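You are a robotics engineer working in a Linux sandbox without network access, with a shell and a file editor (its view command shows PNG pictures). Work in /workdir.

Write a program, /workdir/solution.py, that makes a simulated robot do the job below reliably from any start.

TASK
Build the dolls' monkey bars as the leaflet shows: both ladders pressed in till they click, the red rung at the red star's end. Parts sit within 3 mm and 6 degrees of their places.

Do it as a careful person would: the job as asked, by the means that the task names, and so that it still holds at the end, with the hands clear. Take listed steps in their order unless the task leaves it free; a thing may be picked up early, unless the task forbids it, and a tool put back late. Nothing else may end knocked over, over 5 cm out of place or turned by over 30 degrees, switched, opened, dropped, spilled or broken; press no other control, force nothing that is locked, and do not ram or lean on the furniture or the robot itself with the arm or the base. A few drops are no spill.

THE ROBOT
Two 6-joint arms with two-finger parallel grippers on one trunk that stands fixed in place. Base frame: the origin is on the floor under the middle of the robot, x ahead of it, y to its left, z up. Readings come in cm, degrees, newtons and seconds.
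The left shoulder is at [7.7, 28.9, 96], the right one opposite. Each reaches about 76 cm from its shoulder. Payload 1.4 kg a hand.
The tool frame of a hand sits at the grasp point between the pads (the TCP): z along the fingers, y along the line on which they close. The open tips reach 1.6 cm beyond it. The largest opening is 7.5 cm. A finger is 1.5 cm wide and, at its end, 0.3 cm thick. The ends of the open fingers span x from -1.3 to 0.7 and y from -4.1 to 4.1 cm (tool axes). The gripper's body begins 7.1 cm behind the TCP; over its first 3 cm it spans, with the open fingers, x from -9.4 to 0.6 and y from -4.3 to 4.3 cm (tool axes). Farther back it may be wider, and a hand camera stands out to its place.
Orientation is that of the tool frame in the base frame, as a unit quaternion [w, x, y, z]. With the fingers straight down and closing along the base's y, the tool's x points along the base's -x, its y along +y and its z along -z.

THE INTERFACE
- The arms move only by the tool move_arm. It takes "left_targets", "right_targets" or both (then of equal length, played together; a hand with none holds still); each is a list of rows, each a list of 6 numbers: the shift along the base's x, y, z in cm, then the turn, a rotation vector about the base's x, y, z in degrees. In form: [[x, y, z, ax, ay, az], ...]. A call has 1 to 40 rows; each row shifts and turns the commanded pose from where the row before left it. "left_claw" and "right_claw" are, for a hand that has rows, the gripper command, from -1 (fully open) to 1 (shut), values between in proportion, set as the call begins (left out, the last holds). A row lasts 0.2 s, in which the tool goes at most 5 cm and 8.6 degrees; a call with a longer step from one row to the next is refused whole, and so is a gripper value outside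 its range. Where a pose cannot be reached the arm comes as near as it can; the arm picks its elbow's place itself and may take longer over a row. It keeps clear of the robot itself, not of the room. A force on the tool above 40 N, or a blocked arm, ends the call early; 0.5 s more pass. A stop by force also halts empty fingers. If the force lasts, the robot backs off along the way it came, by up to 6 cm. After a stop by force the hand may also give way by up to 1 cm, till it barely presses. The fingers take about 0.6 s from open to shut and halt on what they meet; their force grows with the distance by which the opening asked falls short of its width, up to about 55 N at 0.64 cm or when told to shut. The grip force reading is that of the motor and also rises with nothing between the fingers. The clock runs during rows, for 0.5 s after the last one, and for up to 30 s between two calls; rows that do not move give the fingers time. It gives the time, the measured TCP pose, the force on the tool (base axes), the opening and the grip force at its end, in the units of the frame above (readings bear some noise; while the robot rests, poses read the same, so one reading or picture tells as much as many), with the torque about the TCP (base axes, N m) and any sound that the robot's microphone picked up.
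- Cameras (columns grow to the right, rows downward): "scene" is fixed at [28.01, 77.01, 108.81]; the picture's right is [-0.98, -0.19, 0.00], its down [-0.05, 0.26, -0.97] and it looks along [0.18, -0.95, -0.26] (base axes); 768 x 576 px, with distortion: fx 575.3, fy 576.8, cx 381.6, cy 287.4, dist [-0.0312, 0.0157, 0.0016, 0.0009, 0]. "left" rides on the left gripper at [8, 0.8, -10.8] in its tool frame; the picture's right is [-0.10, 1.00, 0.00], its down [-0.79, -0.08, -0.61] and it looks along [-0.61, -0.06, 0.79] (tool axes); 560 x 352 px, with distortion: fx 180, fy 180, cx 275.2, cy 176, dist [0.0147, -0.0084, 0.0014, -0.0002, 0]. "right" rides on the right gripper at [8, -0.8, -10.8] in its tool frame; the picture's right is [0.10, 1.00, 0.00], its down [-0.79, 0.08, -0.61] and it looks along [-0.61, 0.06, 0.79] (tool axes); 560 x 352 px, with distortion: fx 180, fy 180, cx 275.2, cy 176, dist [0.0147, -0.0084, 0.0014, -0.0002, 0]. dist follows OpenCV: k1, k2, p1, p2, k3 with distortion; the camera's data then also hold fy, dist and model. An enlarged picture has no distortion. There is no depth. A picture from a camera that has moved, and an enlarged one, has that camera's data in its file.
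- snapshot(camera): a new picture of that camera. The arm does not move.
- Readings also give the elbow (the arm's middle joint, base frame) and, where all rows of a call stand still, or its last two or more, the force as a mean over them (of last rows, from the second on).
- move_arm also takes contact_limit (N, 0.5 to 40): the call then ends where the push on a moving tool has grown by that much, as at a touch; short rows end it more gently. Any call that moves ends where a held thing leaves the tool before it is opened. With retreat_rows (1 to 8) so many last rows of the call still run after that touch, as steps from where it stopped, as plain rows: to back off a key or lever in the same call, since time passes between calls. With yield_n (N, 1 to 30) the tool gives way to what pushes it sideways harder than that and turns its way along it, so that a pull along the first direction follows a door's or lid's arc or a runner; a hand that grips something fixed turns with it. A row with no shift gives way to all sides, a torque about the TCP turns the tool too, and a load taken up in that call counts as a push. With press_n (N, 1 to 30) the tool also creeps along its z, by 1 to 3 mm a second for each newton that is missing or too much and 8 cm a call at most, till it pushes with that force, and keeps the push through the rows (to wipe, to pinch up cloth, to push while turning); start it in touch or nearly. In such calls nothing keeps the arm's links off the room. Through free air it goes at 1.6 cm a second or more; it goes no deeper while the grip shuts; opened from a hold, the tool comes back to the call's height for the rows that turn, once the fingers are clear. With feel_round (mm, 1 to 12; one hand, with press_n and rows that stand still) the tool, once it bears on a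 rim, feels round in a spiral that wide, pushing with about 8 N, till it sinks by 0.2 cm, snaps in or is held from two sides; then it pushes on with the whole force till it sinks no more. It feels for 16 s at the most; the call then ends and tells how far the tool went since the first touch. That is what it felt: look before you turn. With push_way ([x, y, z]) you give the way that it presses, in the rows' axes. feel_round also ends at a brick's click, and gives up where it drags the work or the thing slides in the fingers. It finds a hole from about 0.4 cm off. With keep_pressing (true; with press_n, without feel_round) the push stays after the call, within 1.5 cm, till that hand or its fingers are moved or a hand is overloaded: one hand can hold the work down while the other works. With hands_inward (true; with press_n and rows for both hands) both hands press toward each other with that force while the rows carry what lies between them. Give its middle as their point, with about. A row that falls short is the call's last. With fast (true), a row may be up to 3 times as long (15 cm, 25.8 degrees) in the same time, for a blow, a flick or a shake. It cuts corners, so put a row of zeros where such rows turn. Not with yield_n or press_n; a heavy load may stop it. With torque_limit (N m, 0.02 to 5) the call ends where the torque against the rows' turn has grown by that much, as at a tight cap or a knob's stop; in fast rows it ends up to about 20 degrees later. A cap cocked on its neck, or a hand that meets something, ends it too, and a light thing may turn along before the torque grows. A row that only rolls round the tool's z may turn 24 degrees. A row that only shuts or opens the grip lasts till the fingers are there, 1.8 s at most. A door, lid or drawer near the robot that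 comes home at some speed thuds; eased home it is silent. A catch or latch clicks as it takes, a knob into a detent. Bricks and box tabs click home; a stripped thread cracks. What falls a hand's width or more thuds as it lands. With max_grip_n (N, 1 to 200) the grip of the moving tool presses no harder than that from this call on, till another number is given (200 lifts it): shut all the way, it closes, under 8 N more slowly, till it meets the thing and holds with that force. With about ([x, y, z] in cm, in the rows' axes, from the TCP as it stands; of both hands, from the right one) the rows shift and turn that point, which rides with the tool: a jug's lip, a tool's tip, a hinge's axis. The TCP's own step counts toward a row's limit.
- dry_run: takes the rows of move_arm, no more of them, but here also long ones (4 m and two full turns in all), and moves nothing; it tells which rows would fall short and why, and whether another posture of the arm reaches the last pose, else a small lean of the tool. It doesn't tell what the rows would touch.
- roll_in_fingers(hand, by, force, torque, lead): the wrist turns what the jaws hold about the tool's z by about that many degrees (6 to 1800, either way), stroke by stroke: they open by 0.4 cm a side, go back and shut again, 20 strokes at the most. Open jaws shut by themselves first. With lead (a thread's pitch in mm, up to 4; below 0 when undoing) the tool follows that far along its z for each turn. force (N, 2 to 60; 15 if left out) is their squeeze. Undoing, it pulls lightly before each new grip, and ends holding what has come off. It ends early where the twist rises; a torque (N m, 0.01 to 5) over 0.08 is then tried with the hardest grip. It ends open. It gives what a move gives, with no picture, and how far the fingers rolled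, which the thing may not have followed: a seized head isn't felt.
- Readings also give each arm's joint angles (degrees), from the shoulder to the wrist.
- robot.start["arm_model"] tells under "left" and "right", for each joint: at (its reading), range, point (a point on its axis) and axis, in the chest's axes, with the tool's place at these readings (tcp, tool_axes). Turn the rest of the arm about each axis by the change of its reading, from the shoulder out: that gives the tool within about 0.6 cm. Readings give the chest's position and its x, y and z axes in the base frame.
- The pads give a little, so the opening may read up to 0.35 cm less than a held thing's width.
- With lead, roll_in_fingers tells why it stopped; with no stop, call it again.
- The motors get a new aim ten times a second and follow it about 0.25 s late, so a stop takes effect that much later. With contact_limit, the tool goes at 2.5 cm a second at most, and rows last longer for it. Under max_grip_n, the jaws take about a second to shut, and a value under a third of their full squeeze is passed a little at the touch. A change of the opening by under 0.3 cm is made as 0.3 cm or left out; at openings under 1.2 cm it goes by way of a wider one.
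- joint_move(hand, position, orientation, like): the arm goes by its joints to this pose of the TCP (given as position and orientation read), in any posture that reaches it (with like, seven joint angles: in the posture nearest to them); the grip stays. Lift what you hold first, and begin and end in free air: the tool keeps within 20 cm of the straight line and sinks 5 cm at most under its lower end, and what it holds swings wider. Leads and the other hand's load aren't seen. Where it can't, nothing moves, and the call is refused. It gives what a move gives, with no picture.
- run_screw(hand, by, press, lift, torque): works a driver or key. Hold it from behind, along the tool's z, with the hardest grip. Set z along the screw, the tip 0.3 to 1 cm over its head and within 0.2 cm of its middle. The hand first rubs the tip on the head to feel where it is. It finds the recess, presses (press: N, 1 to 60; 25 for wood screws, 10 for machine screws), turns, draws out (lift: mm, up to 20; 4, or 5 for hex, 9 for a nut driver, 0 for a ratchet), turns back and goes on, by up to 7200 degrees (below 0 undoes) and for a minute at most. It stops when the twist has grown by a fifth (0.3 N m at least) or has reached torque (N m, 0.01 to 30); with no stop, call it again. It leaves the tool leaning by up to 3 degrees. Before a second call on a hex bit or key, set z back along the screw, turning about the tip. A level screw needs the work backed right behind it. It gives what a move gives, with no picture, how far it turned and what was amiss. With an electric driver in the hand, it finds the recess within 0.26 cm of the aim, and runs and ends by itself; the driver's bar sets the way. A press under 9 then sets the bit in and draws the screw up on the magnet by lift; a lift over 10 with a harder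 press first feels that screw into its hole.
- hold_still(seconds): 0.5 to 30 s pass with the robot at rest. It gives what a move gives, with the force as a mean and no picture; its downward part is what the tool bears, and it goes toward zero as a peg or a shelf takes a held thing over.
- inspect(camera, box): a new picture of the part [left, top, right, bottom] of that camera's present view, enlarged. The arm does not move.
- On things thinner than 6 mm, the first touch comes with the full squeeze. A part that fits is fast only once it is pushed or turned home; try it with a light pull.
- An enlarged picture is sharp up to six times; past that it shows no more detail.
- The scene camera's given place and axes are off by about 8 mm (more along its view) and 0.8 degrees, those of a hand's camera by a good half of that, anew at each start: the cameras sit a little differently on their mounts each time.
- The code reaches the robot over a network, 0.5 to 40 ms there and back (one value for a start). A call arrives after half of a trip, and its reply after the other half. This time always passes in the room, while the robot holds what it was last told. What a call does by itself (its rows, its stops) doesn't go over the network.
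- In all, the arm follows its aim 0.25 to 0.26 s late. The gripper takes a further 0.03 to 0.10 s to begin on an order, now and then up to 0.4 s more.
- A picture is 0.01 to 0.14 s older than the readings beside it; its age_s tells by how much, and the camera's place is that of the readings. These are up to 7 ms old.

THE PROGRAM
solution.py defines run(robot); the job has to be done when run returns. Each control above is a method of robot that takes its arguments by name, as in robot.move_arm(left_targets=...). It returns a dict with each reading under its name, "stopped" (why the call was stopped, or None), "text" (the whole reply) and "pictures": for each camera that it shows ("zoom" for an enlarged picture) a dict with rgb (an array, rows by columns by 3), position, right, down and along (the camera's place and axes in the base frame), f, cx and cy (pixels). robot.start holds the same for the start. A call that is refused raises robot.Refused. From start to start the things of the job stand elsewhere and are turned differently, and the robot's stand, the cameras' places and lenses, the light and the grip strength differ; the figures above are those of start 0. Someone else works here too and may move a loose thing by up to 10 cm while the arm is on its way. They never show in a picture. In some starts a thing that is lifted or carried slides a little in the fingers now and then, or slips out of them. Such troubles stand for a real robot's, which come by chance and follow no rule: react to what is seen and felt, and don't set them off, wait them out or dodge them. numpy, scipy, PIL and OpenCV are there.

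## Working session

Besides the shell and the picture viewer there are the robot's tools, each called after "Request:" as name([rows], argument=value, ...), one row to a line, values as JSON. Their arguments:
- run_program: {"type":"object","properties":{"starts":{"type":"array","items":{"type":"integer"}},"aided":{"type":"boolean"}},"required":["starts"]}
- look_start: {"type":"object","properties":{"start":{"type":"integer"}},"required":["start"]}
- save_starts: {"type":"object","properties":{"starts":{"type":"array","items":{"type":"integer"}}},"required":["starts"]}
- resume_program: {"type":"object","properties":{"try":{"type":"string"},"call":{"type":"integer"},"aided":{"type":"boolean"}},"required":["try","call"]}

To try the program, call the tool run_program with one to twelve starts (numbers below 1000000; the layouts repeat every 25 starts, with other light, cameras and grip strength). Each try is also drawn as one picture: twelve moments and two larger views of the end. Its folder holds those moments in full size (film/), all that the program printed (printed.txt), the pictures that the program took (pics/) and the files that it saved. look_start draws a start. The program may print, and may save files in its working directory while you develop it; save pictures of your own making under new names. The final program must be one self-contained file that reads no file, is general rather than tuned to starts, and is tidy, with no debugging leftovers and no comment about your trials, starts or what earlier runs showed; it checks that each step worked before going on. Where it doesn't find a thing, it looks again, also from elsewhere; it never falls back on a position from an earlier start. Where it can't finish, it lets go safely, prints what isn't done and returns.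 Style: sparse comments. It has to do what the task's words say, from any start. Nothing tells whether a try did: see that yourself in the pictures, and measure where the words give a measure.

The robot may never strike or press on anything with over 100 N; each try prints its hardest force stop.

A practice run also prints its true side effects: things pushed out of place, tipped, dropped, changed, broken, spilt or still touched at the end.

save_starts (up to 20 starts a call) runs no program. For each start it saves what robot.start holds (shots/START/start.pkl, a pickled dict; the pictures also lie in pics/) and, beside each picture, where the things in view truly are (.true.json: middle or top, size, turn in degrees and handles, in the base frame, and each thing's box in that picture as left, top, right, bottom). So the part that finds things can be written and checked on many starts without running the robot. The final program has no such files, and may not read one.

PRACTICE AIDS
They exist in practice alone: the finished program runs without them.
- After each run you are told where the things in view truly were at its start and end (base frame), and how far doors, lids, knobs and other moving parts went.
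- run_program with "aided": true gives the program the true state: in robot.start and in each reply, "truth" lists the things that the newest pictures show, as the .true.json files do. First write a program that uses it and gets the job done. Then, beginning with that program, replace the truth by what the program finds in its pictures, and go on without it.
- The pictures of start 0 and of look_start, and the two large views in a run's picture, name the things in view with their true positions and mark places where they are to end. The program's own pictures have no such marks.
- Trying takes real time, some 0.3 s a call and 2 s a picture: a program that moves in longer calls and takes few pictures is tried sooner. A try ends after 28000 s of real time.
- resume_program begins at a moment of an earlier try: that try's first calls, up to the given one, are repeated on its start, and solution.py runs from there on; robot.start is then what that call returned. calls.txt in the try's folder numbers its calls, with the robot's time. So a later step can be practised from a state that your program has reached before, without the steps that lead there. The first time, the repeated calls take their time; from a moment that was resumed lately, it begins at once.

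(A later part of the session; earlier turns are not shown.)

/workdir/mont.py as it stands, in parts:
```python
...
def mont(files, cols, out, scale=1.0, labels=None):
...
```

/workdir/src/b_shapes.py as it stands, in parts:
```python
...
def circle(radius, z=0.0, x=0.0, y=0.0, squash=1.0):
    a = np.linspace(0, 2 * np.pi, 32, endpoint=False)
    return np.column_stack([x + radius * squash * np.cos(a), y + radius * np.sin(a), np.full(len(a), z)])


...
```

```bash
cd /workdir && cat src/c_see.py
```

```text
# ---------------------------------------------------------------- fitting shapes to pictures

def play(shifts, turns):
    """Information matrix of a pose that is known within these shifts and turns."""
    return np.diag(1 / np.r_[np.ones(3) * shifts, np.ones(3) * turns] ** 2)


FIXED = play(1e-3, 1e-3)


class Body:
    """A shape (None for a camera) at a pose; a fit moves it as far as its play allows."""

    def __init__(self, shape, T, freedom=FIXED):
        self.shape, self.T, self.anchor, self.freedom = shape, T, T, freedom
        self.share, self.count, self.known = 0.0, 0, freedom

    def seen(self, share=0.6, count=40):
        return self.share >= share and self.count >= count


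class View:
    """An undistorted picture, its camera, and how near the robot's own parts are at each pixel."""

    def __init__(self, picture, camera):
        self.rgb, self.camera = picture['rgb'].astype(np.float32) / 255, camera
        self.f, self.centre = picture['f'], np.array([picture['cx'], picture['cy']])
        self.size = np.array(self.rgb.shape[1::-1])
        self.cover = np.full(self.rgb.shape[:2], 1e3, np.float32)

    def project(self, points):
        c = apply(inv(self.camera.T), points)
        return c[..., :2] / np.maximum(c[..., 2:], 0.5) * self.f + self.centre, c[..., 2]

    def within(self, uv, margin=2):
        return np.all((uv > margin) & (uv < self.size - 1 - margin), -1)

    def sample(self, uv, image):
        flat = uv.reshape(-1, 2)
        padded = np.zeros((-(-len(flat) // 1024) * 1024, 2), np.float32)
        padded[:len(flat)] = flat
        out = cv2.remap(image, padded.reshape(-1, 1024, 2), None, cv2.INTER_LINEAR, borderMode=cv2.BORDER_REPLICATE)
        return out.reshape(-1, *image.shape[2:])[:len(flat)].reshape(*uv.shape[:-1], *image.shape[2:])

    def shows(self, uv, depth):
        return self.within(uv, 4) & (depth > 1) & (self.sample(uv, self.cover) > depth)

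    def fill(self, image, points, value):
        uv, depth = self.project(points)
        if np.sum(depth > 1) > 2:
            hull = cv2.convexHull(np.round(np.clip(uv[depth > 1], -2e4, 2e4) * 8).astype(np.int32))
            cv2.fillConvexPoly(image, hull, value, shift=3)

    def hide(self, pieces):
        depths = [max(self.project(p)[1].min() - 0.5, 0.0) for p in pieces]
        for k in np.argsort(depths)[::-1]:
            self.fill(self.cover, pieces[k], float(depths[k]))
        self.cover = cv2.erode(self.cover, np.ones((9, 9), np.uint8))


def blocked(eye, points, boxes):
    """Which sight lines from the eye to the points pass through one of the boxes (low and high corners)."""
    d = (points - eye)[:, None]
    d = np.where(np.abs(d) < 1e-9, 1e-9, d)
    a, b = (boxes[:, 0] - eye) / d, (boxes[:, 1] - eye) / d
    enter, leave = np.minimum(a, b).max(-1), np.maximum(a, b).min(-1)
    return ((enter < leave) & (leave > 0) & (enter < 1 - 0.12 / np.linalg.norm(d, axis=-1))).any(1)


def contour(body, view, others, spacing):
    """Visible outline samples: corner indices, blend between them, outward normals and the kind of each."""
    shape, eye = body.shape, view.camera.T[:3, 3]
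    placed, local_eye = apply(body.T, shape.points), apply(inv(body.T), eye)
    uv, depth = view.project(placed)
    loops = [(piece[cv2.convexHull(uv[piece].astype(np.float32), returnPoints=False)[:, 0]], 0)
             for piece in shape.pieces if depth[piece].min() > 1]
    loops += [(loop, kind) for loop, facing, kind in shape.marks
              if depth[loop].min() > 1 and unit(local_eye - shape.points[loop[0]]) @ facing > 0.12]
    found = [np.zeros((0, 6))]
    for loop, kind in loops:
        if np.any(uv[loop].max(0) < 0) or np.any(uv[loop].min(0) > view.size):
            continue
        after = np.roll(loop, -1)
        edges = uv[after] - uv[loop]
        lengths = np.linalg.norm(edges, axis=1) + 1e-9
        ends = np.cumsum(lengths)
        at = np.arange(spacing / 2, min(ends[-1], 9000), spacing)
        k = np.searchsorted(ends, at)
        sense = np.sign(np.sum(uv[loop, 0] * edges[:, 1] - uv[loop, 1] * edges[:, 0]))
        t = 1 - (ends[k] - at) / lengths[k]
        t = t * depth[loop[k]] / (t * depth[loop[k]] + (1 - t) * depth[after[k]])
        normal = sense * edges[k][:, ::-1] * [1, -1] / lengths[k, None]
        found.append(np.column_stack([loop[k], after[k], t, normal, np.full(len(k), kind)]))
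    found = np.vstack(found)
    if len(found):
        found = found[view.shows(*view.project(apply(body.T, shape.between(found))))]
    if not len(found):
        return found
    local = shape.between(found)
    world, own = apply(body.T, local), np.zeros(view.cover.shape, np.uint8)
    for piece in shape.pieces:
        view.fill(own, placed[piece], 1)
    outside = view.sample(view.project(world)[0] + 2.2 * found[:, 3:5], own) == 0
    keep = np.where(found[:, 5] == 0, outside, ~blocked(local_eye, local, shape.boxes + [[0.02], [-0.02]]))
    if shape.ignored:
        keep &= ~shape.ignored(local)
    for other in others:
        back = inv(other.T)
        keep &= ~blocked(apply(back, eye), apply(back, world), other.shape.boxes + [[-0.05], [0.05]])
    return found[keep]


class Edges:
    """For each outline sample of a body in a view, the three likeliest edges within reach (cm) along its normal."""

    def __init__(self, body, view, samples, reach):
        self.body, self.view = body, view
        self.local, self.normals, kinds = body.shape.between(samples), samples[:, 3:5], samples[:, 5]
        at, depth = view.project(apply(body.T, self.local))
        self.scale = view.f / np.median(depth)
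        self.reach = int(np.clip(reach * self.scale, 3, 45))
        steps = np.arange(-self.reach - 3, self.reach + 4, dtype=np.float32)
        line = at[:, None] + steps[:, None] * self.normals[:, None]
        along = (self.normals[:, ::-1] * [1, -1])[:, None]
        colours = sum(view.sample(line + k * along, view.rgb) for k in (-1.3, 0, 1.3)) / 3
        slope = np.linalg.norm(ndimage.gaussian_filter1d(colours, 0.8, axis=1, order=1), axis=-1)
        inner, outer = (colours[:, :-6] + colours[:, 1:-5]) / 2, (colours[:, 6:] + colours[:, 5:-1]) / 2
        fits = np.zeros(inner.shape[:2])
        for kind in np.unique(kinds):
            fits[kinds == kind] = body.shape.tests[int(kind)](inner[kinds == kind], outer[kinds == kind])
        before, here, after = slope[:, 2:-4], slope[:, 3:-3], slope[:, 4:-2]
        valid = (here > before) & (here >= after) & view.within(line[:, 3:-3])
        strengths = np.where(valid, fits * ramp(here, 0.006, 0.035) * (0.75 + np.minimum(here, 0.25)), 0)
        offsets = steps[3:-3] + 0.5 * (before - after) / np.minimum(before - 2 * here + after, -1e-9)
        best = np.argsort(-strengths, axis=1)[:, :3]
        self.strengths = np.take_along_axis(strengths, best, 1)
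        self.edges = np.take_along_axis(offsets, best, 1) + np.sum(at * self.normals, 1, keepdims=True)
        self.grain = max(0.9, 0.025 * self.scale)

    def residuals(self, width):
        """Pixel distances to the edges, their weights, and their change with the body's shift and turn."""
        view, T = self.view, self.body.T
        world = apply(T, self.local)
        at, depth = view.project(world)
        off = self.edges - np.sum(at * self.normals, 1, keepdims=True)
        weights = self.strengths / (1 + (off / width) ** 2) ** 2
        k = weights.argmax(1)[:, None]
        inward = -np.sum(self.normals * (at - view.centre), 1, keepdims=True)
        g = np.hstack([self.normals * view.f, inward]) / depth[:, None] @ view.camera.T[:3, :3].T
        J = np.hstack([g, np.radians(np.cross(world - T[:3, 3], g))])
        return np.take_along_axis(off, k, 1)[:, 0], np.take_along_axis(weights, k, 1)[:, 0], J

    def hits(self):
        off, weights, _ = self.residuals(1.6 * self.grain)
        return (np.abs(off) < 1.45 * self.grain) & (weights > 0.04)


def fit(bodies, views, reaches=(0.5, 0.25, 0.1), screens=()):
    """Moves bodies and cameras together till the outlines lie on the pictures' edges."""
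    nodes = list(bodies) + list(dict.fromkeys(view.camera for view in views))
    slots = {node: np.arange(6 * k, 6 * k + 6) for k, node in enumerate(nodes)}
    for reach in reaches:
        found = []
        for body, view in itertools.product(bodies, views):
            others = [b for b in (*bodies, *screens) if b is not body]
            samples = contour(body, view, others, 4.0 if reach == reaches[-1] else 6.0)
            if len(samples) > 2:
                found.append(Edges(body, view, samples, reach))
        for narrowing in np.geomspace(0.8, 0.25, 4):
            info, pull = np.zeros((6 * len(nodes),) * 2), np.zeros(6 * len(nodes))
            for node, at in slots.items():
                info[np.ix_(at, at)] = node.freedom
                pull[at] = node.freedom @ gap(node.T, node.anchor)
            for edges in found:
                width = max(edges.reach * narrowing, edges.grain)
                off, weights, J = edges.residuals(width)
                camera = edges.view.camera
                carried = np.vstack([lever(edges.body.T[:3, 3] - camera.T[:3, 3]), np.eye(6)[3:]])
                J, at = np.hstack([J, -J @ carried]), np.r_[slots[edges.body], slots[camera]]
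                weights = weights / (1.5 * width) ** 2
                info[np.ix_(at, at)] += J.T @ (J * weights[:, None])
                pull[at] += J.T @ (off * weights)
            step = np.linalg.solve(info, pull)
            for node, at in slots.items():
                node.T = moved(node.T, step[at])
    doubt = np.linalg.inv(info)
    for node, at in slots.items():
        hits = np.concatenate([[]] + [e.hits() for e in found if node in (e.body, e.view.camera)])
        node.count, node.share = int(hits.sum()), hits.sum() / max(len(hits), 1)
        node.known = np.linalg.inv(doubt[np.ix_(at, at)])
```

```bash
cd /workdir && cat src/d_arm.py src/e_plan.py
```

```text
# ---------------------------------------------------------------- the robot

FRICTION = np.array([0.32, 0.75, 0.4, 0.35, 0.25, 0.28])
SLIP = np.array([0.06, 0.2, 0.15, 0.2, 0.2, 0.2])
STIFFNESS = np.radians([75, 75, 80, 16, 10, 10])
BACKLASH = np.array([0.13, 0, 0, 0, 0.04, 0])
JOINTS = np.arange(6)
FULL_OPENING = 7.5
CAMERA_PLAY = play(0.25, 0.35)
BALL = np.vstack([OCTANT * signs for signs in itertools.product((-1, 1), repeat=3)])


class Setback(Exception):
    """A step did not work out."""


def camera_pose(picture):
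    axes = np.column_stack([picture['right'], picture['down'], picture['along']])
    return pose(picture['position'], Rotation.from_matrix(axes).as_matrix())


def placed(T, balls):
    return np.column_stack([apply(T, balls[:, :3]), balls[:, 3:]])


@functools.lru_cache(maxsize=None)
def hand_balls(opening):
    """The hand as balls in the tool frame: centre, radius and the room each needs; the camera's come last."""
    balls = []
    for z in (1.43, 1.0, 0.5, 0, -0.6, -1.3, -2.2, -3.3, -4.6, -6):
        front, back, inner, outer = (np.interp(-z, -FINGER[:, 0], FINGER[:, k]) for k in range(1, 5))
        r = (outer - inner) / 2
        for x in np.linspace(back + r, front - r, 3 if z > -1 else 4):
            balls += [(x, s * (opening / 2 + inner + r), z, r, 0.1 - 0.08 * min(z, 0)) for s in (-1, 1)]
    balls += [(x, y, -8.6, 1.6, 0.5) for x in np.linspace(-8.2, -0.6, 5) for y in (-3.1, 0, 3.1)]
    balls += [(-4.4, 0, z, 3.1, 1) for z in (-11, -14, -17)]
    balls += [(x, 0, -12, 0.9, 0.6) for x in (0, 2, 4, 6)] + [(9, y, -11.7, 1.8, 0.6) for y in (-0.8, 0.8)]
    return np.array(balls)


UPPER_ARM_BALLS = np.array([(0, 0, z, 4.5, 2) for z in np.linspace(0, UPPER_ARM, 5)])
FOREARM_BALLS = np.array([(-6 * min(z / 6, 1), 0, z, 4.2, 2) for z in np.linspace(4, FOREARM[1], 5)])
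WRIST_BALLS = np.array([(-4, 0, 3, 3.6, 1.2), (-6.5, 0, WRIST, 3.6, 1.2)])


class Arm:
    """One arm, steered in joint space. Its true joints are the motors' readings plus calibrated offsets."""

    def __init__(self, rig, hand):
        start = rig.robot.start
        self.rig, self.hand, self.side = rig, hand, 1 if hand == 'left' else -1
        model = start['arm_model'][hand]
        foot = np.round(start['chest position'], 1) + [*model['point'][0][:2], 0]
        self.kin = self.drive = Kinematics(pose(foot))
        self.sense = np.sign(model['axis'][0][2])
        self.offsets, self.lag = np.zeros(6), np.array([-FRICTION, FRICTION])
        self.motors = self.command = None
        self.read(start)
        self.lens = start['pictures'][hand]
        self.mount = inv(self.T) @ camera_pose(self.lens)
        self.load = None

    def read(self, reply):
        def value(name):
            return np.array(reply[f'{self.hand}_{name}'])

        rough = (value('joint angles')[[0, 1, 3, 4, 5, 6]] - [0, 0, 0, 0, 90, 0]) * self.sense ** np.array([1, 0, 0, 0, 1, 1])
        tool = pose(value('position'), Rotation.from_quat(np.roll(value('orientation'), -1)).as_matrix())
        weights = 1 / np.repeat([0.01, 0.04], 3)
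        A = np.vstack([self.drive.jacobian(rough) * weights[:, None], np.eye(6) / 0.03])
        b = np.r_[gap(self.drive.forward(rough), tool) * weights, np.zeros(6)]
        self.encoders = rough + np.linalg.lstsq(A, b, rcond=None)[0]
        if self.motors is None:
            self.motors = self.command = self.encoders
        pulled = np.where(np.abs(self.command - self.encoders) > 0.1, np.sign(self.command - self.encoders), 0)
        self.motors = np.clip(self.motors - 1e3 * pulled, self.encoders - BACKLASH, self.encoders + BACKLASH)
        self.opening, self.force = float(value('gripper_width')), value('wrist_force')

    @property
    def q(self):
        return self.motors + self.offsets

    @property
    def T(self):
        return self.kin.forward(self.q)

    def posture(self, T, margin=4.0):
        q = self.kin.inverse(T)
        return q if q is not None and self.slack(q) > margin else None

    def slack(self, q):
        """How far the nearest joint is from its end."""
        return min((q - self.offsets - JOINT_LOW).min(), (JOINT_HIGH - q + self.offsets).min())

    def balls(self, q=None, opening=None):
        shoulder, elbow, pitch, _, tool = self.kin.frames(self.q if q is None else q)
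        hand = hand_balls(round(self.opening if opening is None else opening, 1))
        return np.vstack([placed(shoulder, UPPER_ARM_BALLS), placed(elbow, FOREARM_BALLS), placed(pitch, WRIST_BALLS),
                          placed(tool, hand)])

    def pieces(self, own_camera):
        """Convex pieces of the arm that hide things from a camera."""
        hand = finger_pieces(self.opening, ((0, 3), (2, 4), (3, 5))) + [block((-9.6, 1), (-4.7, 4.7), (-10.5, -6.7), 0.1)]
        big = [b for b in self.balls()[:-6 if own_camera else None] if b[3] > 1.7]
        return [apply(self.T, p) for p in hand] + [b[:3] + b[3] * BALL for b in big]

    def send(self, commands, speed=3.5, **options):
        """Plays a path of motor commands as rows that start and end gently."""
        dense = [self.command]
        for command in commands:
            dense += list(np.linspace(dense[-1], command, int(np.abs(command - dense[-1]).max() / 2) + 2)[1:])
        poses = [self.drive.forward(q) for q in dense]
        steps = [max(np.array(apart(a, b)) / [speed, 2 * speed]) + 1e-9 for a, b in zip(poses, poses[1:])]
        way = np.r_[0, np.cumsum(steps)]
        count = math.ceil(way[-1]) + (2 if way[-1] > 0.7 else 0)
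        pace = np.minimum(1, np.minimum(np.arange(count) + 1, count - np.arange(count)) * 0.35)
        marks = np.r_[0, np.cumsum(pace)] / pace.sum() * way[-1]
        stations = np.column_stack([np.interp(marks, way, joint) for joint in np.transpose(dense)])
        poses = [self.drive.forward(q) for q in stations]
        rows = [gap(a, b).tolist() for a, b in zip(poses, poses[1:])] + [[0.0] * 6]
        self.command = commands[-1]
        for first in range(0, len(rows), 40):
            stopped = self.rig.move(**{self.hand + '_targets': rows[first:first + 40]}, **options)
            if stopped:
                self.command = self.encoders
                raise Setback(stopped)

    def travel(self, path, speed=3.5):
        lead = self.lag[(path[-1] > ([self.q] + path)[-2]).astype(int), JOINTS]
        self.send([q - self.offsets for q in path[:-1]] + [path[-1] - self.offsets + lead], speed)

    def follow(self, path, speed=1.5, least=SLIP * 0.7):
        """Goes through nearby postures, aiming beyond them by what friction is expected to take."""
        before, last = self.motors, path[-1] - self.q
        way, moving = (last > 0).astype(int), np.abs(last) > least
        self.send([np.where(moving, q - self.offsets + self.lag[way, JOINTS], self.command) for q in path], speed)
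        stuck = np.abs(self.motors - before) < SLIP / 2
        change = 0.6 * (self.command - self.motors - self.lag[way, JOINTS]) + stuck * np.sign(last) * (SLIP + BACKLASH) / 2
        self.lag[way, JOINTS] += moving * change
        self.lag = np.clip(self.lag, [-2 * FRICTION - 0.3, -FRICTION / 2], [FRICTION / 2, 2 * FRICTION + 0.3])

    def line(self, T, speed=1.5):
        start, way = self.T, gap(self.T, T)
        count = math.ceil(max(np.linalg.norm(way[:3]), np.linalg.norm(way[3:]) / 3, 0.1))
        path = [self.posture(moved(start, way * (k + 1) / count), 1.0) for k in range(count)]
        if any(q is None for q in path):
            raise Setback('a straight move is out of reach')
        self.follow(path, speed)

    def settle(self, T, points, leeway, tries=6):
        """Nudges single joints till the tool's points are within leeway (sideways, in height, in turn) of pose T."""
        for left in range(tries, -1, -1):
            now = self.T
            weights = np.vstack([lever(now[:3, :3] @ p) / np.array(leeway)[[0, 0, 1], None] for p in points]
                                + [np.eye(6)[3:] / leeway[2]])
            error = weights @ gap(now, T)
            if np.abs(error).max() < 1 or not left:
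                return np.abs(error).max()
            self.follow([self.q + best_nudge(weights @ self.kin.jacobian(self.q), error)], least=0)

    def grip(self, opening):
        self.send([self.command], **{self.hand + '_claw': 1 - 2 * opening / FULL_OPENING})

    def camera(self):
        return Body(None, self.T @ self.mount, CAMERA_PLAY)

    def picture(self, camera, points=None, margin=1.0):
        """An undistorted view, enlarged to these points."""
        size = np.array(self.lens['rgb'].shape[1::-1])
        low, high = np.zeros(2), size
        if points is not None:
            c = apply(inv(camera.T), points)
            depth = np.maximum(c[:, 2:], 2)
            uv = c[:, :2] / depth * self.lens['f'] + [self.lens['cx'], self.lens['cy']]
            rim = margin * self.lens['f'] / depth
            low, high = np.clip((uv - rim).min(0), 0, size), np.clip((uv + rim).max(0), 0, size)
            half = size / 2 * max(((high - low) / size).max(), 1 / 6)
            middle = np.clip((low + high) / 2, half, size - half)
            low, high = middle - half, middle + half
        reply = self.rig.robot.inspect(camera=self.hand, box=[int(round(v)) for v in (*low, *high)])
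        view = View(reply['pictures']['zoom'], camera)
        view.hide([p for arm in self.rig.arms for p in arm.pieces(arm is self)])
        return view

    def looking(self, eye, target, roll=0.0):
        """Tool pose that puts the camera at eye, with the target in the free part of its picture."""
        sight = np.asarray(target, float) - eye
        R = reaching((0, 0, 0), heading(sight), angle(sight, -EZ) - 19)[:3, :3]
        R = rot(unit(sight) * roll) @ R
        return pose(eye - R @ self.mount[:3, 3], R)


def best_nudge(A, error):
    """The joint steps that best take up an error, given that each joint that moves also slips at random."""
    scatter, options = (np.linalg.norm(A, axis=0) * SLIP) ** 2, []
    for used in list(itertools.product((0, 1), repeat=6))[1:]:
        B = A * used
        step = np.linalg.solve(B.T @ B + 0.3 * np.eye(6), B.T @ error)
        options.append((np.sum((error - B @ step) ** 2) + scatter @ used + 0.3 * step @ step, tuple(step)))
    return np.array(min(options)[1])


class Rig:
    def __init__(self, robot):
        self.robot, self.clicked = robot, False
        self.arms = [Arm(self, hand) for hand in HANDS]

    def other(self, arm):
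        return self.arms[arm is self.arms[0]]

    def move(self, **rows):
        reply = self.robot.move_arm(**rows)
        for arm in self.arms:
            arm.read(reply)
        self.clicked |= 'click' in reply['text']
        return reply['stopped']


# ---------------------------------------------------------------- keeping clear

class Obstacles:
    """Oriented boxes, each given as a pose with low and high corners."""

    def __init__(self, boxes):
        self.R = np.hstack([T[:3, :3] for T, _ in boxes])
        self.centres = np.array([T[:3, 3] @ T[:3, :3] + np.mean(box, 0) for T, box in boxes])
        self.halves = np.array([np.ptp(box, axis=0) / 2 for _, box in boxes])

    def room(self, balls):
        """The least distance that the balls keep, beyond the room they need."""
        d = np.abs((balls[:, :3] @ self.R).reshape(len(balls), -1, 3) - self.centres) - self.halves
        distance = np.linalg.norm(np.maximum(d, 0), axis=-1) + np.minimum(d.max(-1), 0)
        return (distance.min(1) - balls[:, 3] - balls[:, 4]).min()


def room_between(a, b):
    a, b = a[a[:, 3] > 0.6], b[b[:, 3] > 0.6]
    return (np.linalg.norm(a[:, None, :3] - b[:, :3], axis=-1) - a[:, None, 3] - b[:, 3]).min() - 3


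def hidden(eye, points, balls):
    sight = points - eye
    along = np.clip((balls[:, :3] - eye) @ sight.T / np.sum(sight ** 2, 1), 0, 1)
    miss = np.linalg.norm(eye + along[..., None] * sight - balls[:, None, :3], axis=-1)
    return (miss < balls[:, 3:4] + 0.3).any(0)


def visible(arm, q, points, balls, opening=None):
    """Which points the arm's camera has in its picture from posture q, past its own hand and these balls."""
    camera = arm.kin.forward(q) @ arm.mount
    c = apply(inv(camera), points)
    framed = (np.abs(c[:, 0]) < 1.4 * c[:, 2]) & (np.abs(c[:, 1]) < 0.9 * c[:, 2])
    return framed & ~hidden(camera[:3, 3], points, np.vstack([arm.balls(q, opening)[:-6], balls]))


def route(arm, goal, room):
    """A joint path along which room(q) stays ample, or None."""
    start, rng = arm.q, np.random.default_rng(0)
    ends = (room(start), room(goal))
    length = np.array([1, 0.9, 0.7, 0.45, 0.35, 0.25])

    def needed(q):
        return min(1.5, *(r - 0.3 + 0.15 * np.linalg.norm((q - e) * length) for r, e in zip(ends, (start, goal))))

    def free(a, b):
        between = np.linspace(a, b, int(np.linalg.norm((b - a) * length) / 1.5) + 2)[1:-1]
        return all(room(q) > needed(q) for q in rng.permutation(between))

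    if free(start, goal):
        return [goal]
    nodes = [start, goal]
    for end, up, back in itertools.product((start, goal), (0, 4, 9, 15, 22), (0, 6, 14)):
        T = arm.kin.forward(end)
        nodes.append(arm.posture(moved(T, up * EZ - back * unit((T[:3, 3] - arm.kin.root[:3, 3]) * [1, 1, 0]))))
    nodes = [q for q in nodes if q is not None]
    for _ in range(80):
        a, b = rng.choice(nodes, 2)
        nodes.append(a + (b - a) * rng.random() + rng.normal(size=6) * 12)
    nodes = nodes[:2] + [q for q in nodes[2:] if arm.slack(q) > 4 and room(q) > needed(q)]
    queue, done = [(0.0, 0.0, [0])], set()
    while queue:
        _, cost, path = heapq.heappop(queue)
        if path[-1] in done or len(path) > 1 and not free(nodes[path[-2]], nodes[path[-1]]):
            continue
        if path[-1] == 1:
            return [nodes[k] for k in path[1:]]
        done.add(path[-1])
        for k in set(range(len(nodes))) - done:
            total = cost + 5 + np.linalg.norm((nodes[k] - nodes[path[-1]]) * length)
            heapq.heappush(queue, (total + np.linalg.norm((goal - nodes[k]) * length), total, path + [k]))
    return None
```

```bash
cd /workdir && cat src/f_find.py src/g_world.py; cat lib.py exp/s1.py t.py mont.py
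```

```text
# ---------------------------------------------------------------- finding things and calibrating

CELL = 0.3
GRID = np.stack(np.meshgrid(np.arange(16, 82, CELL), np.arange(-58, 48, CELL), indexing='ij'), -1)


def plan_view(views, colour, levels):
    """For each cell of the table, how well the pictures agree on the colour at these heights."""
    total, count = 0.0, 0
    for view in views:
        image = view.rgb.min(-1) if colour == 'white' else likeness(view.rgb, colour).astype(np.float32)
        for z in levels:
            uv, depth = view.project(np.dstack([GRID, np.full(GRID.shape[:2], z)]))
            shown = view.shows(uv, depth)
            total, count = total + shown * view.sample(uv, image), count + shown
    return (total / np.maximum(count, 1)).astype(np.float32)


def sightings(shape, rest, views, count):
    """The likeliest places and turns on the table of a shape that rests in this attitude and height."""
    points = apply(rest, shape.points)
    low, high = points[:, 2].min(), points[:, 2].max()
    plan = plan_view(views, shape.colour, np.linspace(low, high, 3 + int(high - low) // 4)[1:-1])
    half = int(np.linalg.norm(points[:, :2], axis=1).max() / CELL) + 7
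    yaws, scores = np.arange(0, 180, 5.0), []
    for yaw in yaws:
        cells = np.round((apply(turn(z=yaw), points)[:, 1::-1] / CELL + half) * 8).astype(np.int32)
        inside = np.zeros((2 * half + 1,) * 2, np.uint8)
        for piece in shape.pieces:
            cv2.fillConvexPoly(inside, cv2.convexHull(cells[piece]), 1, shift=3)
        distance = ndimage.distance_transform_edt(1 - inside)
        across = np.tensordot(rot([0, 0, yaw])[:2, 1], np.indices(inside.shape) - half, 1)
        rims = [(distance > 2) & (distance < 6) & (across * side > 0) for side in (-1, 1)]
        scores.append(np.min([cv2.filter2D(plan, -1, np.float32(inside / inside.sum() - rim / rim.sum()))
                              for rim in rims], 0))
    best, turns = np.max(scores, 0), yaws[np.argmax(scores, 0)]
    peaks = np.argwhere((best == ndimage.maximum_filter(best, 9)) & (best > 0.06))
    peaks = sorted(map(tuple, peaks), key=lambda cell: -best[cell])[:count]
    return [shift(*GRID[cell]) @ turn(z=turns[cell]) for cell in peaks]


def try_place(shape, T, views, screens):
    """Fits a shape near pose T in the few pictures that show that place best."""
    def merit(view):
        uv, depth = view.project(apply(T, shape.corners))
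        return view.shows(uv, depth).mean() ** 2 * view.f / depth.mean()

    body, best = Body(shape, T, play((1, 1, 0.5), (4, 4, 6))), sorted(views, key=merit, reverse=True)[:4]
    fit([body], best, (1.2, 0.7, 0.4, 0.1), screens)
    for view in best:
        view.camera.T = view.camera.anchor
    return body


def search(shape, rests, views, known):
    """The best fit of a shape anywhere on the table, apart from the known bodies; or None."""
    taken = [apply(body.T, shape.middle) for body in known if body.shape is shape]

    def fresh(T):
        return all(np.linalg.norm(apply(T, shape.middle) - p) > 1.3 for p in taken)

    found = []
    for attitudes in rests:
        for spot in sightings(shape, attitudes[0], views, 5):
            if fresh(spot @ attitudes[0]):
                tried = [try_place(shape, spot @ rest, views, known) for rest in attitudes]
                tried[0].share += 0.04
                found += [body for body in tried if body.seen(0.55, 30) and fresh(body.T)]
            if any(body.share > 0.8 for body in found):
                return max(found, key=lambda body: body.share)
    return max(found, key=lambda body: body.share, default=None)


def fit_base(view, guess):
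    body = Body(BASE, guess, play(3, 5))
    view.camera.freedom = FIXED
    fit([body], [view], (2.5, 1.5, 0.8, 0.4, 0.1))
    return body


def spot_base(view):
    rest = shift(z=BASE_TOP)
    found = [fit_base(view, spot @ turn(z=half) @ rest) for spot in sightings(BASE, rest, [view], 2) for half in (0, 180)]
    return max((body for body in found if body.seen(0.6, 60)), key=lambda body: body.count, default=None)


def fit_fingertips(arm):
    """Where the camera sits on the hand, as its pictures of the fingers tell."""
    known, anchor = play(0.8, 0.45), arm.T @ arm.mount
    seeds = [anchor @ shift(z=along) for along in (0, -0.8, 0.8, -1.6, 1.6)]
    for opening in (FULL_OPENING, 3.0):
        arm.grip(opening)
        fingers = Body(fingertip_shape(arm.opening), arm.T)
        view = arm.picture(arm.camera(), apply(arm.T, fingers.shape.points), 1.5)
        view.cover[:], cameras = 1e3, []
        for seed in seeds:
            view.camera = Body(None, seed, known)
            view.camera.anchor = anchor
            fit([fingers], [view], (0.8, 0.5, 0.25, 0.1))
            cameras.append(view.camera)
        best = max(cameras, key=lambda camera: camera.share)
        if not best.seen(0.55, 80):
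            return None
        known, anchor, seeds = best.known, best.T, [best.T]
    return inv(arm.T) @ anchor


def calibrate(arms, mounts, glimpses):
    """Sets the arms' joint offsets, camera mounts and feet so that all glimpses of the base agree; returns its pose."""
    tips = np.array([[0, -2, 0.5], [0, 2, 0.5]])
    usual = np.r_[1.5, 1.5, 1.5, 1.5, 2.5, 3.5, np.repeat([0.7, 0.45, 0.4, 0.6], 3)]

    def unpack(x):
        return shift(x[0], x[1], BASE_TOP) @ turn(z=x[2]), [
            (arm, offsets, moved(arm.mount, on_hand), Kinematics(moved(arm.drive.root, on_stand)))
            for arm, (offsets, on_hand, on_stand) in zip(arms, x[3:].reshape(2, 3, 6))]

    def misfit(x):
        (base, models), terms = unpack(x), [x[3:] / np.tile(usual, 2)]
        for arm, offsets, mount, kin in models:
            if mounts[arm] is not None:
                terms.append((apply(mount @ inv(mounts[arm]), tips) - tips).ravel() / 0.015)
            terms += [gap(base, kin.forward(motors + offsets) @ mount @ seen) / np.repeat([0.07, 0.12], 3)
                      for owner, motors, seen in glimpses if owner is arm]
        return np.concatenate(terms)

    arm, motors, seen = glimpses[0]
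    first = arm.kin.forward(motors) @ arm.mount @ seen
    x = least_squares(misfit, np.r_[first[:2, 3], heading(first[:3, 0]), np.zeros(36)], ftol=1e-4).x
    base, models = unpack(least_squares(misfit, x, loss='soft_l1', f_scale=2, ftol=1e-4).x)
    for arm, offsets, mount, kin in models:
        arm.offsets, arm.mount, arm.kin = offsets, mount, kin
    return base


# ---------------------------------------------------------------- the table and what is on it

PARKED = (27, 36, 101)
SURVEY = (((27, 22, 100), -10, 0), ((36, 19, 100), -20, 25), ((39, 29, 100), 15, 25))
BASE_VIEWS = (((-24, 27, 26), -20), ((-16, 20, 31), 20), ((-23, 11, 29), 25), ((-25, 2, 27), -15), ((-31, 8, 24), 0))


class World:
    def __init__(self, rig):
        self.rig, self.base, self.parts = rig, None, []

    def furniture(self):
        """The table, the robot's stand, and the leaflet, the other kit and the window around the base."""
        boxes = [((-50, -150, 0), (150, 150, TABLE)), ((-30, -45, 0), (17.5, 45, 87))]
        if self.base is None or not self.parts:
            boxes += [((40, -150, 0), (150, 150, 91.5)), ((66, -150, 0), (150, 150, 104))]
        boxes = [(np.eye(4), box) for box in boxes]
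        if self.base is not None:
            around = [((15, -32, -1), (60, 16, 28)), ((24, -90, -1), (60, 90, 90)), ((-13, 46, -1), (60, 90, 11)),
                      ((-90, -90, -1), (60, -54, 9)), ((-90, -90, -1), (60, -63, 90))]
            boxes += [(self.base.T, box) for box in around]
        return boxes

    def obstacles(self):
        return Obstacles(self.furniture())

    def move(self, arm, q):
        obstacles, other = self.obstacles(), self.rig.other(arm).balls()

        def room(q):
            balls = arm.balls(q)
            return min(obstacles.room(balls[5:]), room_between(balls, other))

        path = route(arm, q, room)
        if path is None:
            raise Setback('no free way for the arm')
        arm.travel(path)

    def park(self, arm):
        self.move(arm, arm.posture(reaching(np.multiply(PARKED, (1, arm.side, 1)), 0, 10)))

    def glimpse(self, arm, T, shots, glimpses):
        """Takes a wide picture from this pose, and a close one of the base where it shows."""
        q = arm.posture(T)
        if q is None:
            return
        self.move(arm, q)
        wide = arm.picture(arm.camera())
        shots.append((arm, arm.motors, wide))
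        base = self.base and fit_base(wide, self.base.T)
        if not base or not base.seen(0.6, 60):
            base = spot_base(wide)
        if base:
            base = fit_base(arm.picture(wide.camera, apply(base.T, BASE.corners)), base.T)
        if base and base.seen(0.7, 200):
            glimpses.append((arm, arm.motors, inv(wide.camera.T) @ base.T))
            self.base = self.base or Body(BASE, pose((*base.T[:2, 3], TABLE + PLATE)) @ turn(z=heading(base.T[:3, 0])))

    def survey(self):
        """Finds the base, calibrates both arms against it, and returns wide views of the table."""
        arms, shots, glimpses, mounts = self.rig.arms, [], [], {}
        for arm in sorted(arms, key=lambda arm: abs(arm.T[1, 3])):
            self.park(arm)
        for arm in arms:
            for bearing in (0, -25, 20):
                self.move(arm, arm.posture(reaching((45, 28 * arm.side, 105), bearing * arm.side, 72)))
                mounts[arm] = fit_fingertips(arm)
                if mounts[arm] is not None:
                    break
            arm.grip(0.3)
            for (x, y, z), bearing, lean in SURVEY:
                self.glimpse(arm, reaching((x, y * arm.side, z), bearing * arm.side, lean), shots, glimpses)
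            for (x, y, z), roll in BASE_VIEWS if self.base else ():
                middle = self.base.T[:3, 3]
                self.glimpse(arm, arm.looking(middle + (x, y * arm.side, z), middle, roll * arm.side), shots, glimpses)
            self.park(arm)
        if any(sum(owner is arm for owner, _, _ in glimpses) < 3 for arm in arms):
            raise Setback('the base was not found')
        self.base = Body(BASE, calibrate(arms, mounts, glimpses))
        for arm, motors, view in shots:
            view.camera = Body(None, arm.kin.forward(motors + arm.offsets) @ arm.mount, play(0.15, 0.25))
        self.debug = (shots, glimpses, mounts)
        return [view for _, _, view in shots]
import glob,pickle,time,sys
for f in sorted(glob.glob('/workdir/src/[a-z]_*.py')): exec(compile(open(f).read(),f,'exec'))
from mont import mont
np.set_printoptions(precision=2,suppress=True,linewidth=190)
class FakeRobot:
    def __init__(s,n=0): s.start=pickle.load(open(f'/workdir/shots/{n}/start.pkl','rb'))
def load_survey(f):
    d=pickle.load(open(f,'rb'));V=[]
    for v in d['views']:
        w=View(v['pic'],Body(None,v['T'],CAMERA_PLAY));w.cover=v['cover'].astype('f4');V.append(w)
    return d,V
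def draw(view,bodies,scale=1,screens=()):
    im=np.ascontiguousarray((view.rgb[...,::-1]*255).astype('u1'))
    im=cv2.resize(im,None,fx=scale,fy=scale,interpolation=cv2.INTER_CUBIC)
    for b in bodies:
        s=contour(b,view,[o for o in (*bodies,*screens) if o is not b],4.)
        if len(s)<3: continue
        e=Edges(b,view,s,.1);at=view.project(apply(b.T,e.local))[0]
        for a,h in zip(at,e.hits()): cv2.circle(im,tuple(np.round(((a+.5)*scale-.5)*8).astype(int)),6,(0,255,0) if h else (0,0,255),-1,cv2.LINE_AA,3)
    return im
import pickle,time
np.set_printoptions(precision=2,suppress=True,linewidth=170)
def run(robot):
    t=time.time();rig=Rig(robot);W=World(rig);given={a:a.mount for a in rig.arms}
    views=W.survey();shots,gl,mounts=W.debug
    print('base',W.base.T[:3,3],heading(W.base.T[:3,0]),'time',round(time.time()-t))
    for a in rig.arms:
        R=np.array([gap(W.base.T,a.kin.forward(m+a.offsets)@a.mount@s) for o,m,s in gl if o is a])
        print(a.hand,len(R),mounts[a] is not None,np.sqrt((R**2).mean(0)))
    pickle.dump(dict(base=W.base.T,views=[dict(pic=dict(rgb=(v.rgb*255).round().astype('u1'),f=v.f,cx=v.centre[0],cy=v.centre[1]),T=v.camera.T,cover=v.cover.astype('f2')) for v in views],arms={a.hand:(a.offsets,a.mount) for a in rig.arms}),open('survey.pkl','wb'))
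exec(open('lib.py').read())
flat=shift(z=74.6)@turn(x=90)@shift(z=-8)
parts=[(LADDER,[[shift(z=74.7)],[flat,turn(z=180)@flat]])]*2+[(RAIL,[[shift(z=74.9)@turn(x=a) for a in(0,180,90,-90)]])]*2+[(rung_shape(c),[[shift(z=75.6)],[shift(z=74.6)]]) for c in RUNG_ORDER]
for f in sorted(glob.glob('runs/014_*/survey.pkl')):
    d,V=load_survey(f);known=[Body(BASE,raised(d['base'],.37))];t=time.time();out=[]
    for v in V: v.camera.T=v.camera.anchor=raised(v.camera.T,.37)
    for p in parts:
        b=search(*p,V,known)
        if b is None: out.append(p[0].colour+' NONE');continue
        known.append(b);c=apply(b.T,b.shape.middle);out.append(f"{p[0].colour[:3]} {c[0]:.0f},{c[1]:.0f},{c[2]:.1f} {heading(b.T[:3,0]):.0f} t{angle(b.T[:3,2],EZ):.0f} s{b.share:.2f}")
    print(f[5:17],round(time.time()-t),'|'.join(out))
import sys, cv2, numpy as np
def mont(files, cols, out, scale=1.0, labels=None):
    ims=[cv2.imread(f) if isinstance(f,str) else f for f in files]
    ims=[cv2.resize(i,None,fx=scale,fy=scale,interpolation=cv2.INTER_AREA if scale<1 else cv2.INTER_CUBIC) for i in ims]
    h=max(i.shape[0] for i in ims); w=max(i.shape[1] for i in ims)
    rows=(len(ims)+cols-1)//cols
    M=np.zeros((rows*h,cols*w,3),np.uint8)
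    for k,i in enumerate(ims):
        r,c=divmod(k,cols); M[r*h:r*h+i.shape[0],c*w:c*w+i.shape[1]]=i
        t=labels[k] if labels else (files[k][-28:] if isinstance(files[k],str) else str(k))
        cv2.putText(M,t,(c*w+3,r*h+14),cv2.FONT_HERSHEY_SIMPLEX,0.45,(0,255,255),1)
    cv2.imwrite(out,M)
if __name__=='__main__':
    mont(sys.argv[4:],int(sys.argv[1]),sys.argv[2],float(sys.argv[3]))
```

View /workdir/start0/pics/000_scene.png

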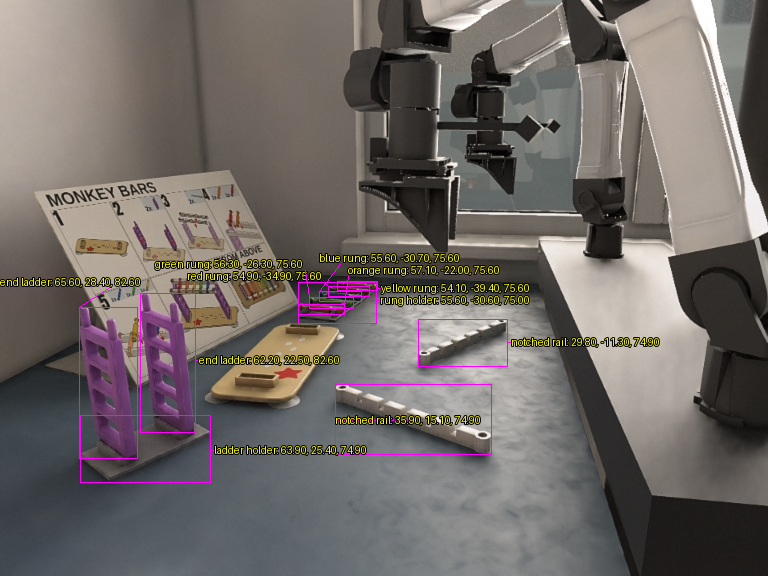

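```bash
cd /workdir && ls runs runs/014_start2 shots/0 shots/0/pics v | head -120; python3 -c "
import json
d=json.load(open('shots/0/pics/000_scene.true.json'))
print(json.dumps(d)[:3500])"
```

```text
runs:
003_start1
004_start8
005_start0
006_start3
006_start4
007_start3
008_start0
009_start0
009_start1
010_start1
011_start1
012_start0
012_start1
013_start0
013_start1
014_start12
014_start16
014_start19
014_start2
014_start21
014_start22
014_start3
014_start6

runs/014_start2:
calls.txt
film
film.png
pics
printed.txt
solution.py
survey.pkl

shots/0:
pics
start.pkl

shots/0/pics:
000_left.json
000_left.png
000_left.true.json
000_right.json
000_right.png
000_right.true.json
000_scene.json
000_scene.png
000_scene.true.json

v:
a.png
b.png
{"time_s": 0.0, "things": [{"name": "notched rail", "centre": [35.9, 15.1, 74.9], "size": [22.2, 1.8, 1.8], "yaw": -27.0, "tilt": 0, "foot_top_z": [74.0, 75.8], "box": [335, 384, 491, 454]}, {"name": "notched rail", "centre": [29.8, -11.3, 74.9], "size": [22.2, 1.8, 1.8], "yaw": -125.0, "tilt": 0, "foot_top_z": [74.0, 75.8], "box": [418, 319, 507, 366]}, {"name": "red rung", "centre": [54.9, -34.9, 75.6], "size": [1.2, 9.0, 1.2], "yaw": -100.0, "tilt": 11, "foot_top_z": [74.9, 76.4], "box": [328, 286, 369, 296]}, {"name": "orange rung", "centre": [57.1, -22.0, 75.6], "size": [1.2, 9.0, 1.2], "yaw": -100.0, "tilt": 11, "foot_top_z": [74.9, 76.4], "box": [298, 304, 344, 314]}, {"name": "yellow rung", "centre": [54.1, -39.4, 75.6], "size": [1.2, 9.0, 1.2], "yaw": -100.0, "tilt": 11, "foot_top_z": [74.9, 76.4], "box": [337, 281, 377, 290]}, {"name": "green rung", "centre": [56.3, -26.3, 75.6], "size": [1.2, 9.0, 1.2], "yaw": -100.0, "tilt": 11, "foot_top_z": [74.9, 76.4], "box": [309, 297, 353, 308]}, {"name": "blue rung", "centre": [55.6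, -30.7, 75.6], "size": [1.2, 9.0, 1.2], "yaw": -100.0, "tilt": 11, "foot_top_z": [74.9, 76.4], "box": [319, 291, 361, 301]}, {"name": "end ladder", "centre": [65.6, 28.4, 82.6], "size": [1.2, 7.3, 15.9], "yaw": -120.0, "tilt": 0, "foot_top_z": [74.7, 90.6], "box": [79, 307, 137, 458]}, {"name": "end ladder", "centre": [62.2, 22.5, 82.6], "size": [1.2, 7.3, 15.9], "yaw": -120.0, "tilt": 0, "foot_top_z": [74.7, 90.6], "box": [140, 293, 195, 432]}, {"name": "ladder holder", "centre": [63.9, 25.4, 74.9], "size": [12.0, 7.0, 1.8], "yaw": -120.0, "tilt": 0, "foot_top_z": [74.0, 75.8], "box": [80, 415, 210, 482]}, {"name": "rung holder", "centre": [55.6, -30.6, 75.0], "size": [21.5, 7.5, 2.0], "yaw": -100.0, "tilt": 0, "foot_top_z": [74.0, 76.0], "box": [298, 282, 376, 323]}]}
```

```bash
cd /workdir && cat > layouts.py <<'EOF'
import json,glob,numpy as np,cv2
def truth(n):
    out={}
    for f in sorted(glob.glob(f'/workdir/shots/{n}/pics/*.true.json')):
        for t in json.load(open(f))['things']:
            out[(t['name'],tuple(t['centre']))]=t
    return list(out.values())
BASEXY={n:(57,0) for n in range(25)};BASEXY.update({16:(62,0),19:(57,-11),21:(57,-4),22:(57,-4)})
if __name__=='__main__':
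    from mont import mont
    ims=[]
    S=3.4
    for n in range(25):
        im=np.full((int(66*S),int(100*S),3),40,np.uint8)
        def P(p): return (int((48-p[1])*S),int((82-p[0])*S))
        def box(c,s,yaw,col):
            a=np.radians(yaw);R=np.array([[np.cos(a),-np.sin(a)],[np.sin(a),np.cos(a)]])
            pts=[P(np.array(c[:2])+R@(np.array(k)*s[:2]/2)) for k in ((1,1),(1,-1),(-1,-1),(-1,1))]
            cv2.fillConvexPoly(im,np.array(pts),col)
        box(BASEXY[n],np.array([11.6,28]),0,(100,170,200))
        T=truth(n)
        for t in sorted(T,key=lambda t:'holder' not in t['name']):
            col={'notched':(255,255,255),'end':(200,60,160),'red':(0,0,255),'orange':(0,130,255),'yellow':(0,255,255),'green':(0,200,0),'blue':(255,80,0)}.get(t['name'].split()[0],(110,110,110))
            box(t['centre'],np.array(t['size']),t['yaw'],col)
        for s in(-1,1): cv2.circle(im,P((7.7,28.9*s)),int(50*S),(80,80,80),1)
        ims.append(im)
    mont(ims,5,'v/a.png')
EOF
python3 layouts.py; ls runs/00[3-9]*/pics | head -40
```

```text
runs/003_start1/pics:
000_left.json
000_left.png
000_right.json
000_right.png
000_scene.json
000_scene.png
001_zoom.json
001_zoom.png
002_zoom.json
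002_zoom.png
003_zoom.json
003_zoom.png
004_zoom.json
004_zoom.png
005_zoom.json
005_zoom.png
006_zoom.json
006_zoom.png
007_zoom.json
007_zoom.png
008_zoom.json
008_zoom.png
009_zoom.json
009_zoom.png
012_left.json
012_left.png
013_zoom.json
013_zoom.png
014_zoom.json
014_zoom.png
015_zoom.json
015_zoom.png

runs/004_start8/pics:
000_left.json
000_left.png
000_right.json
000_right.png
000_scene.json
```

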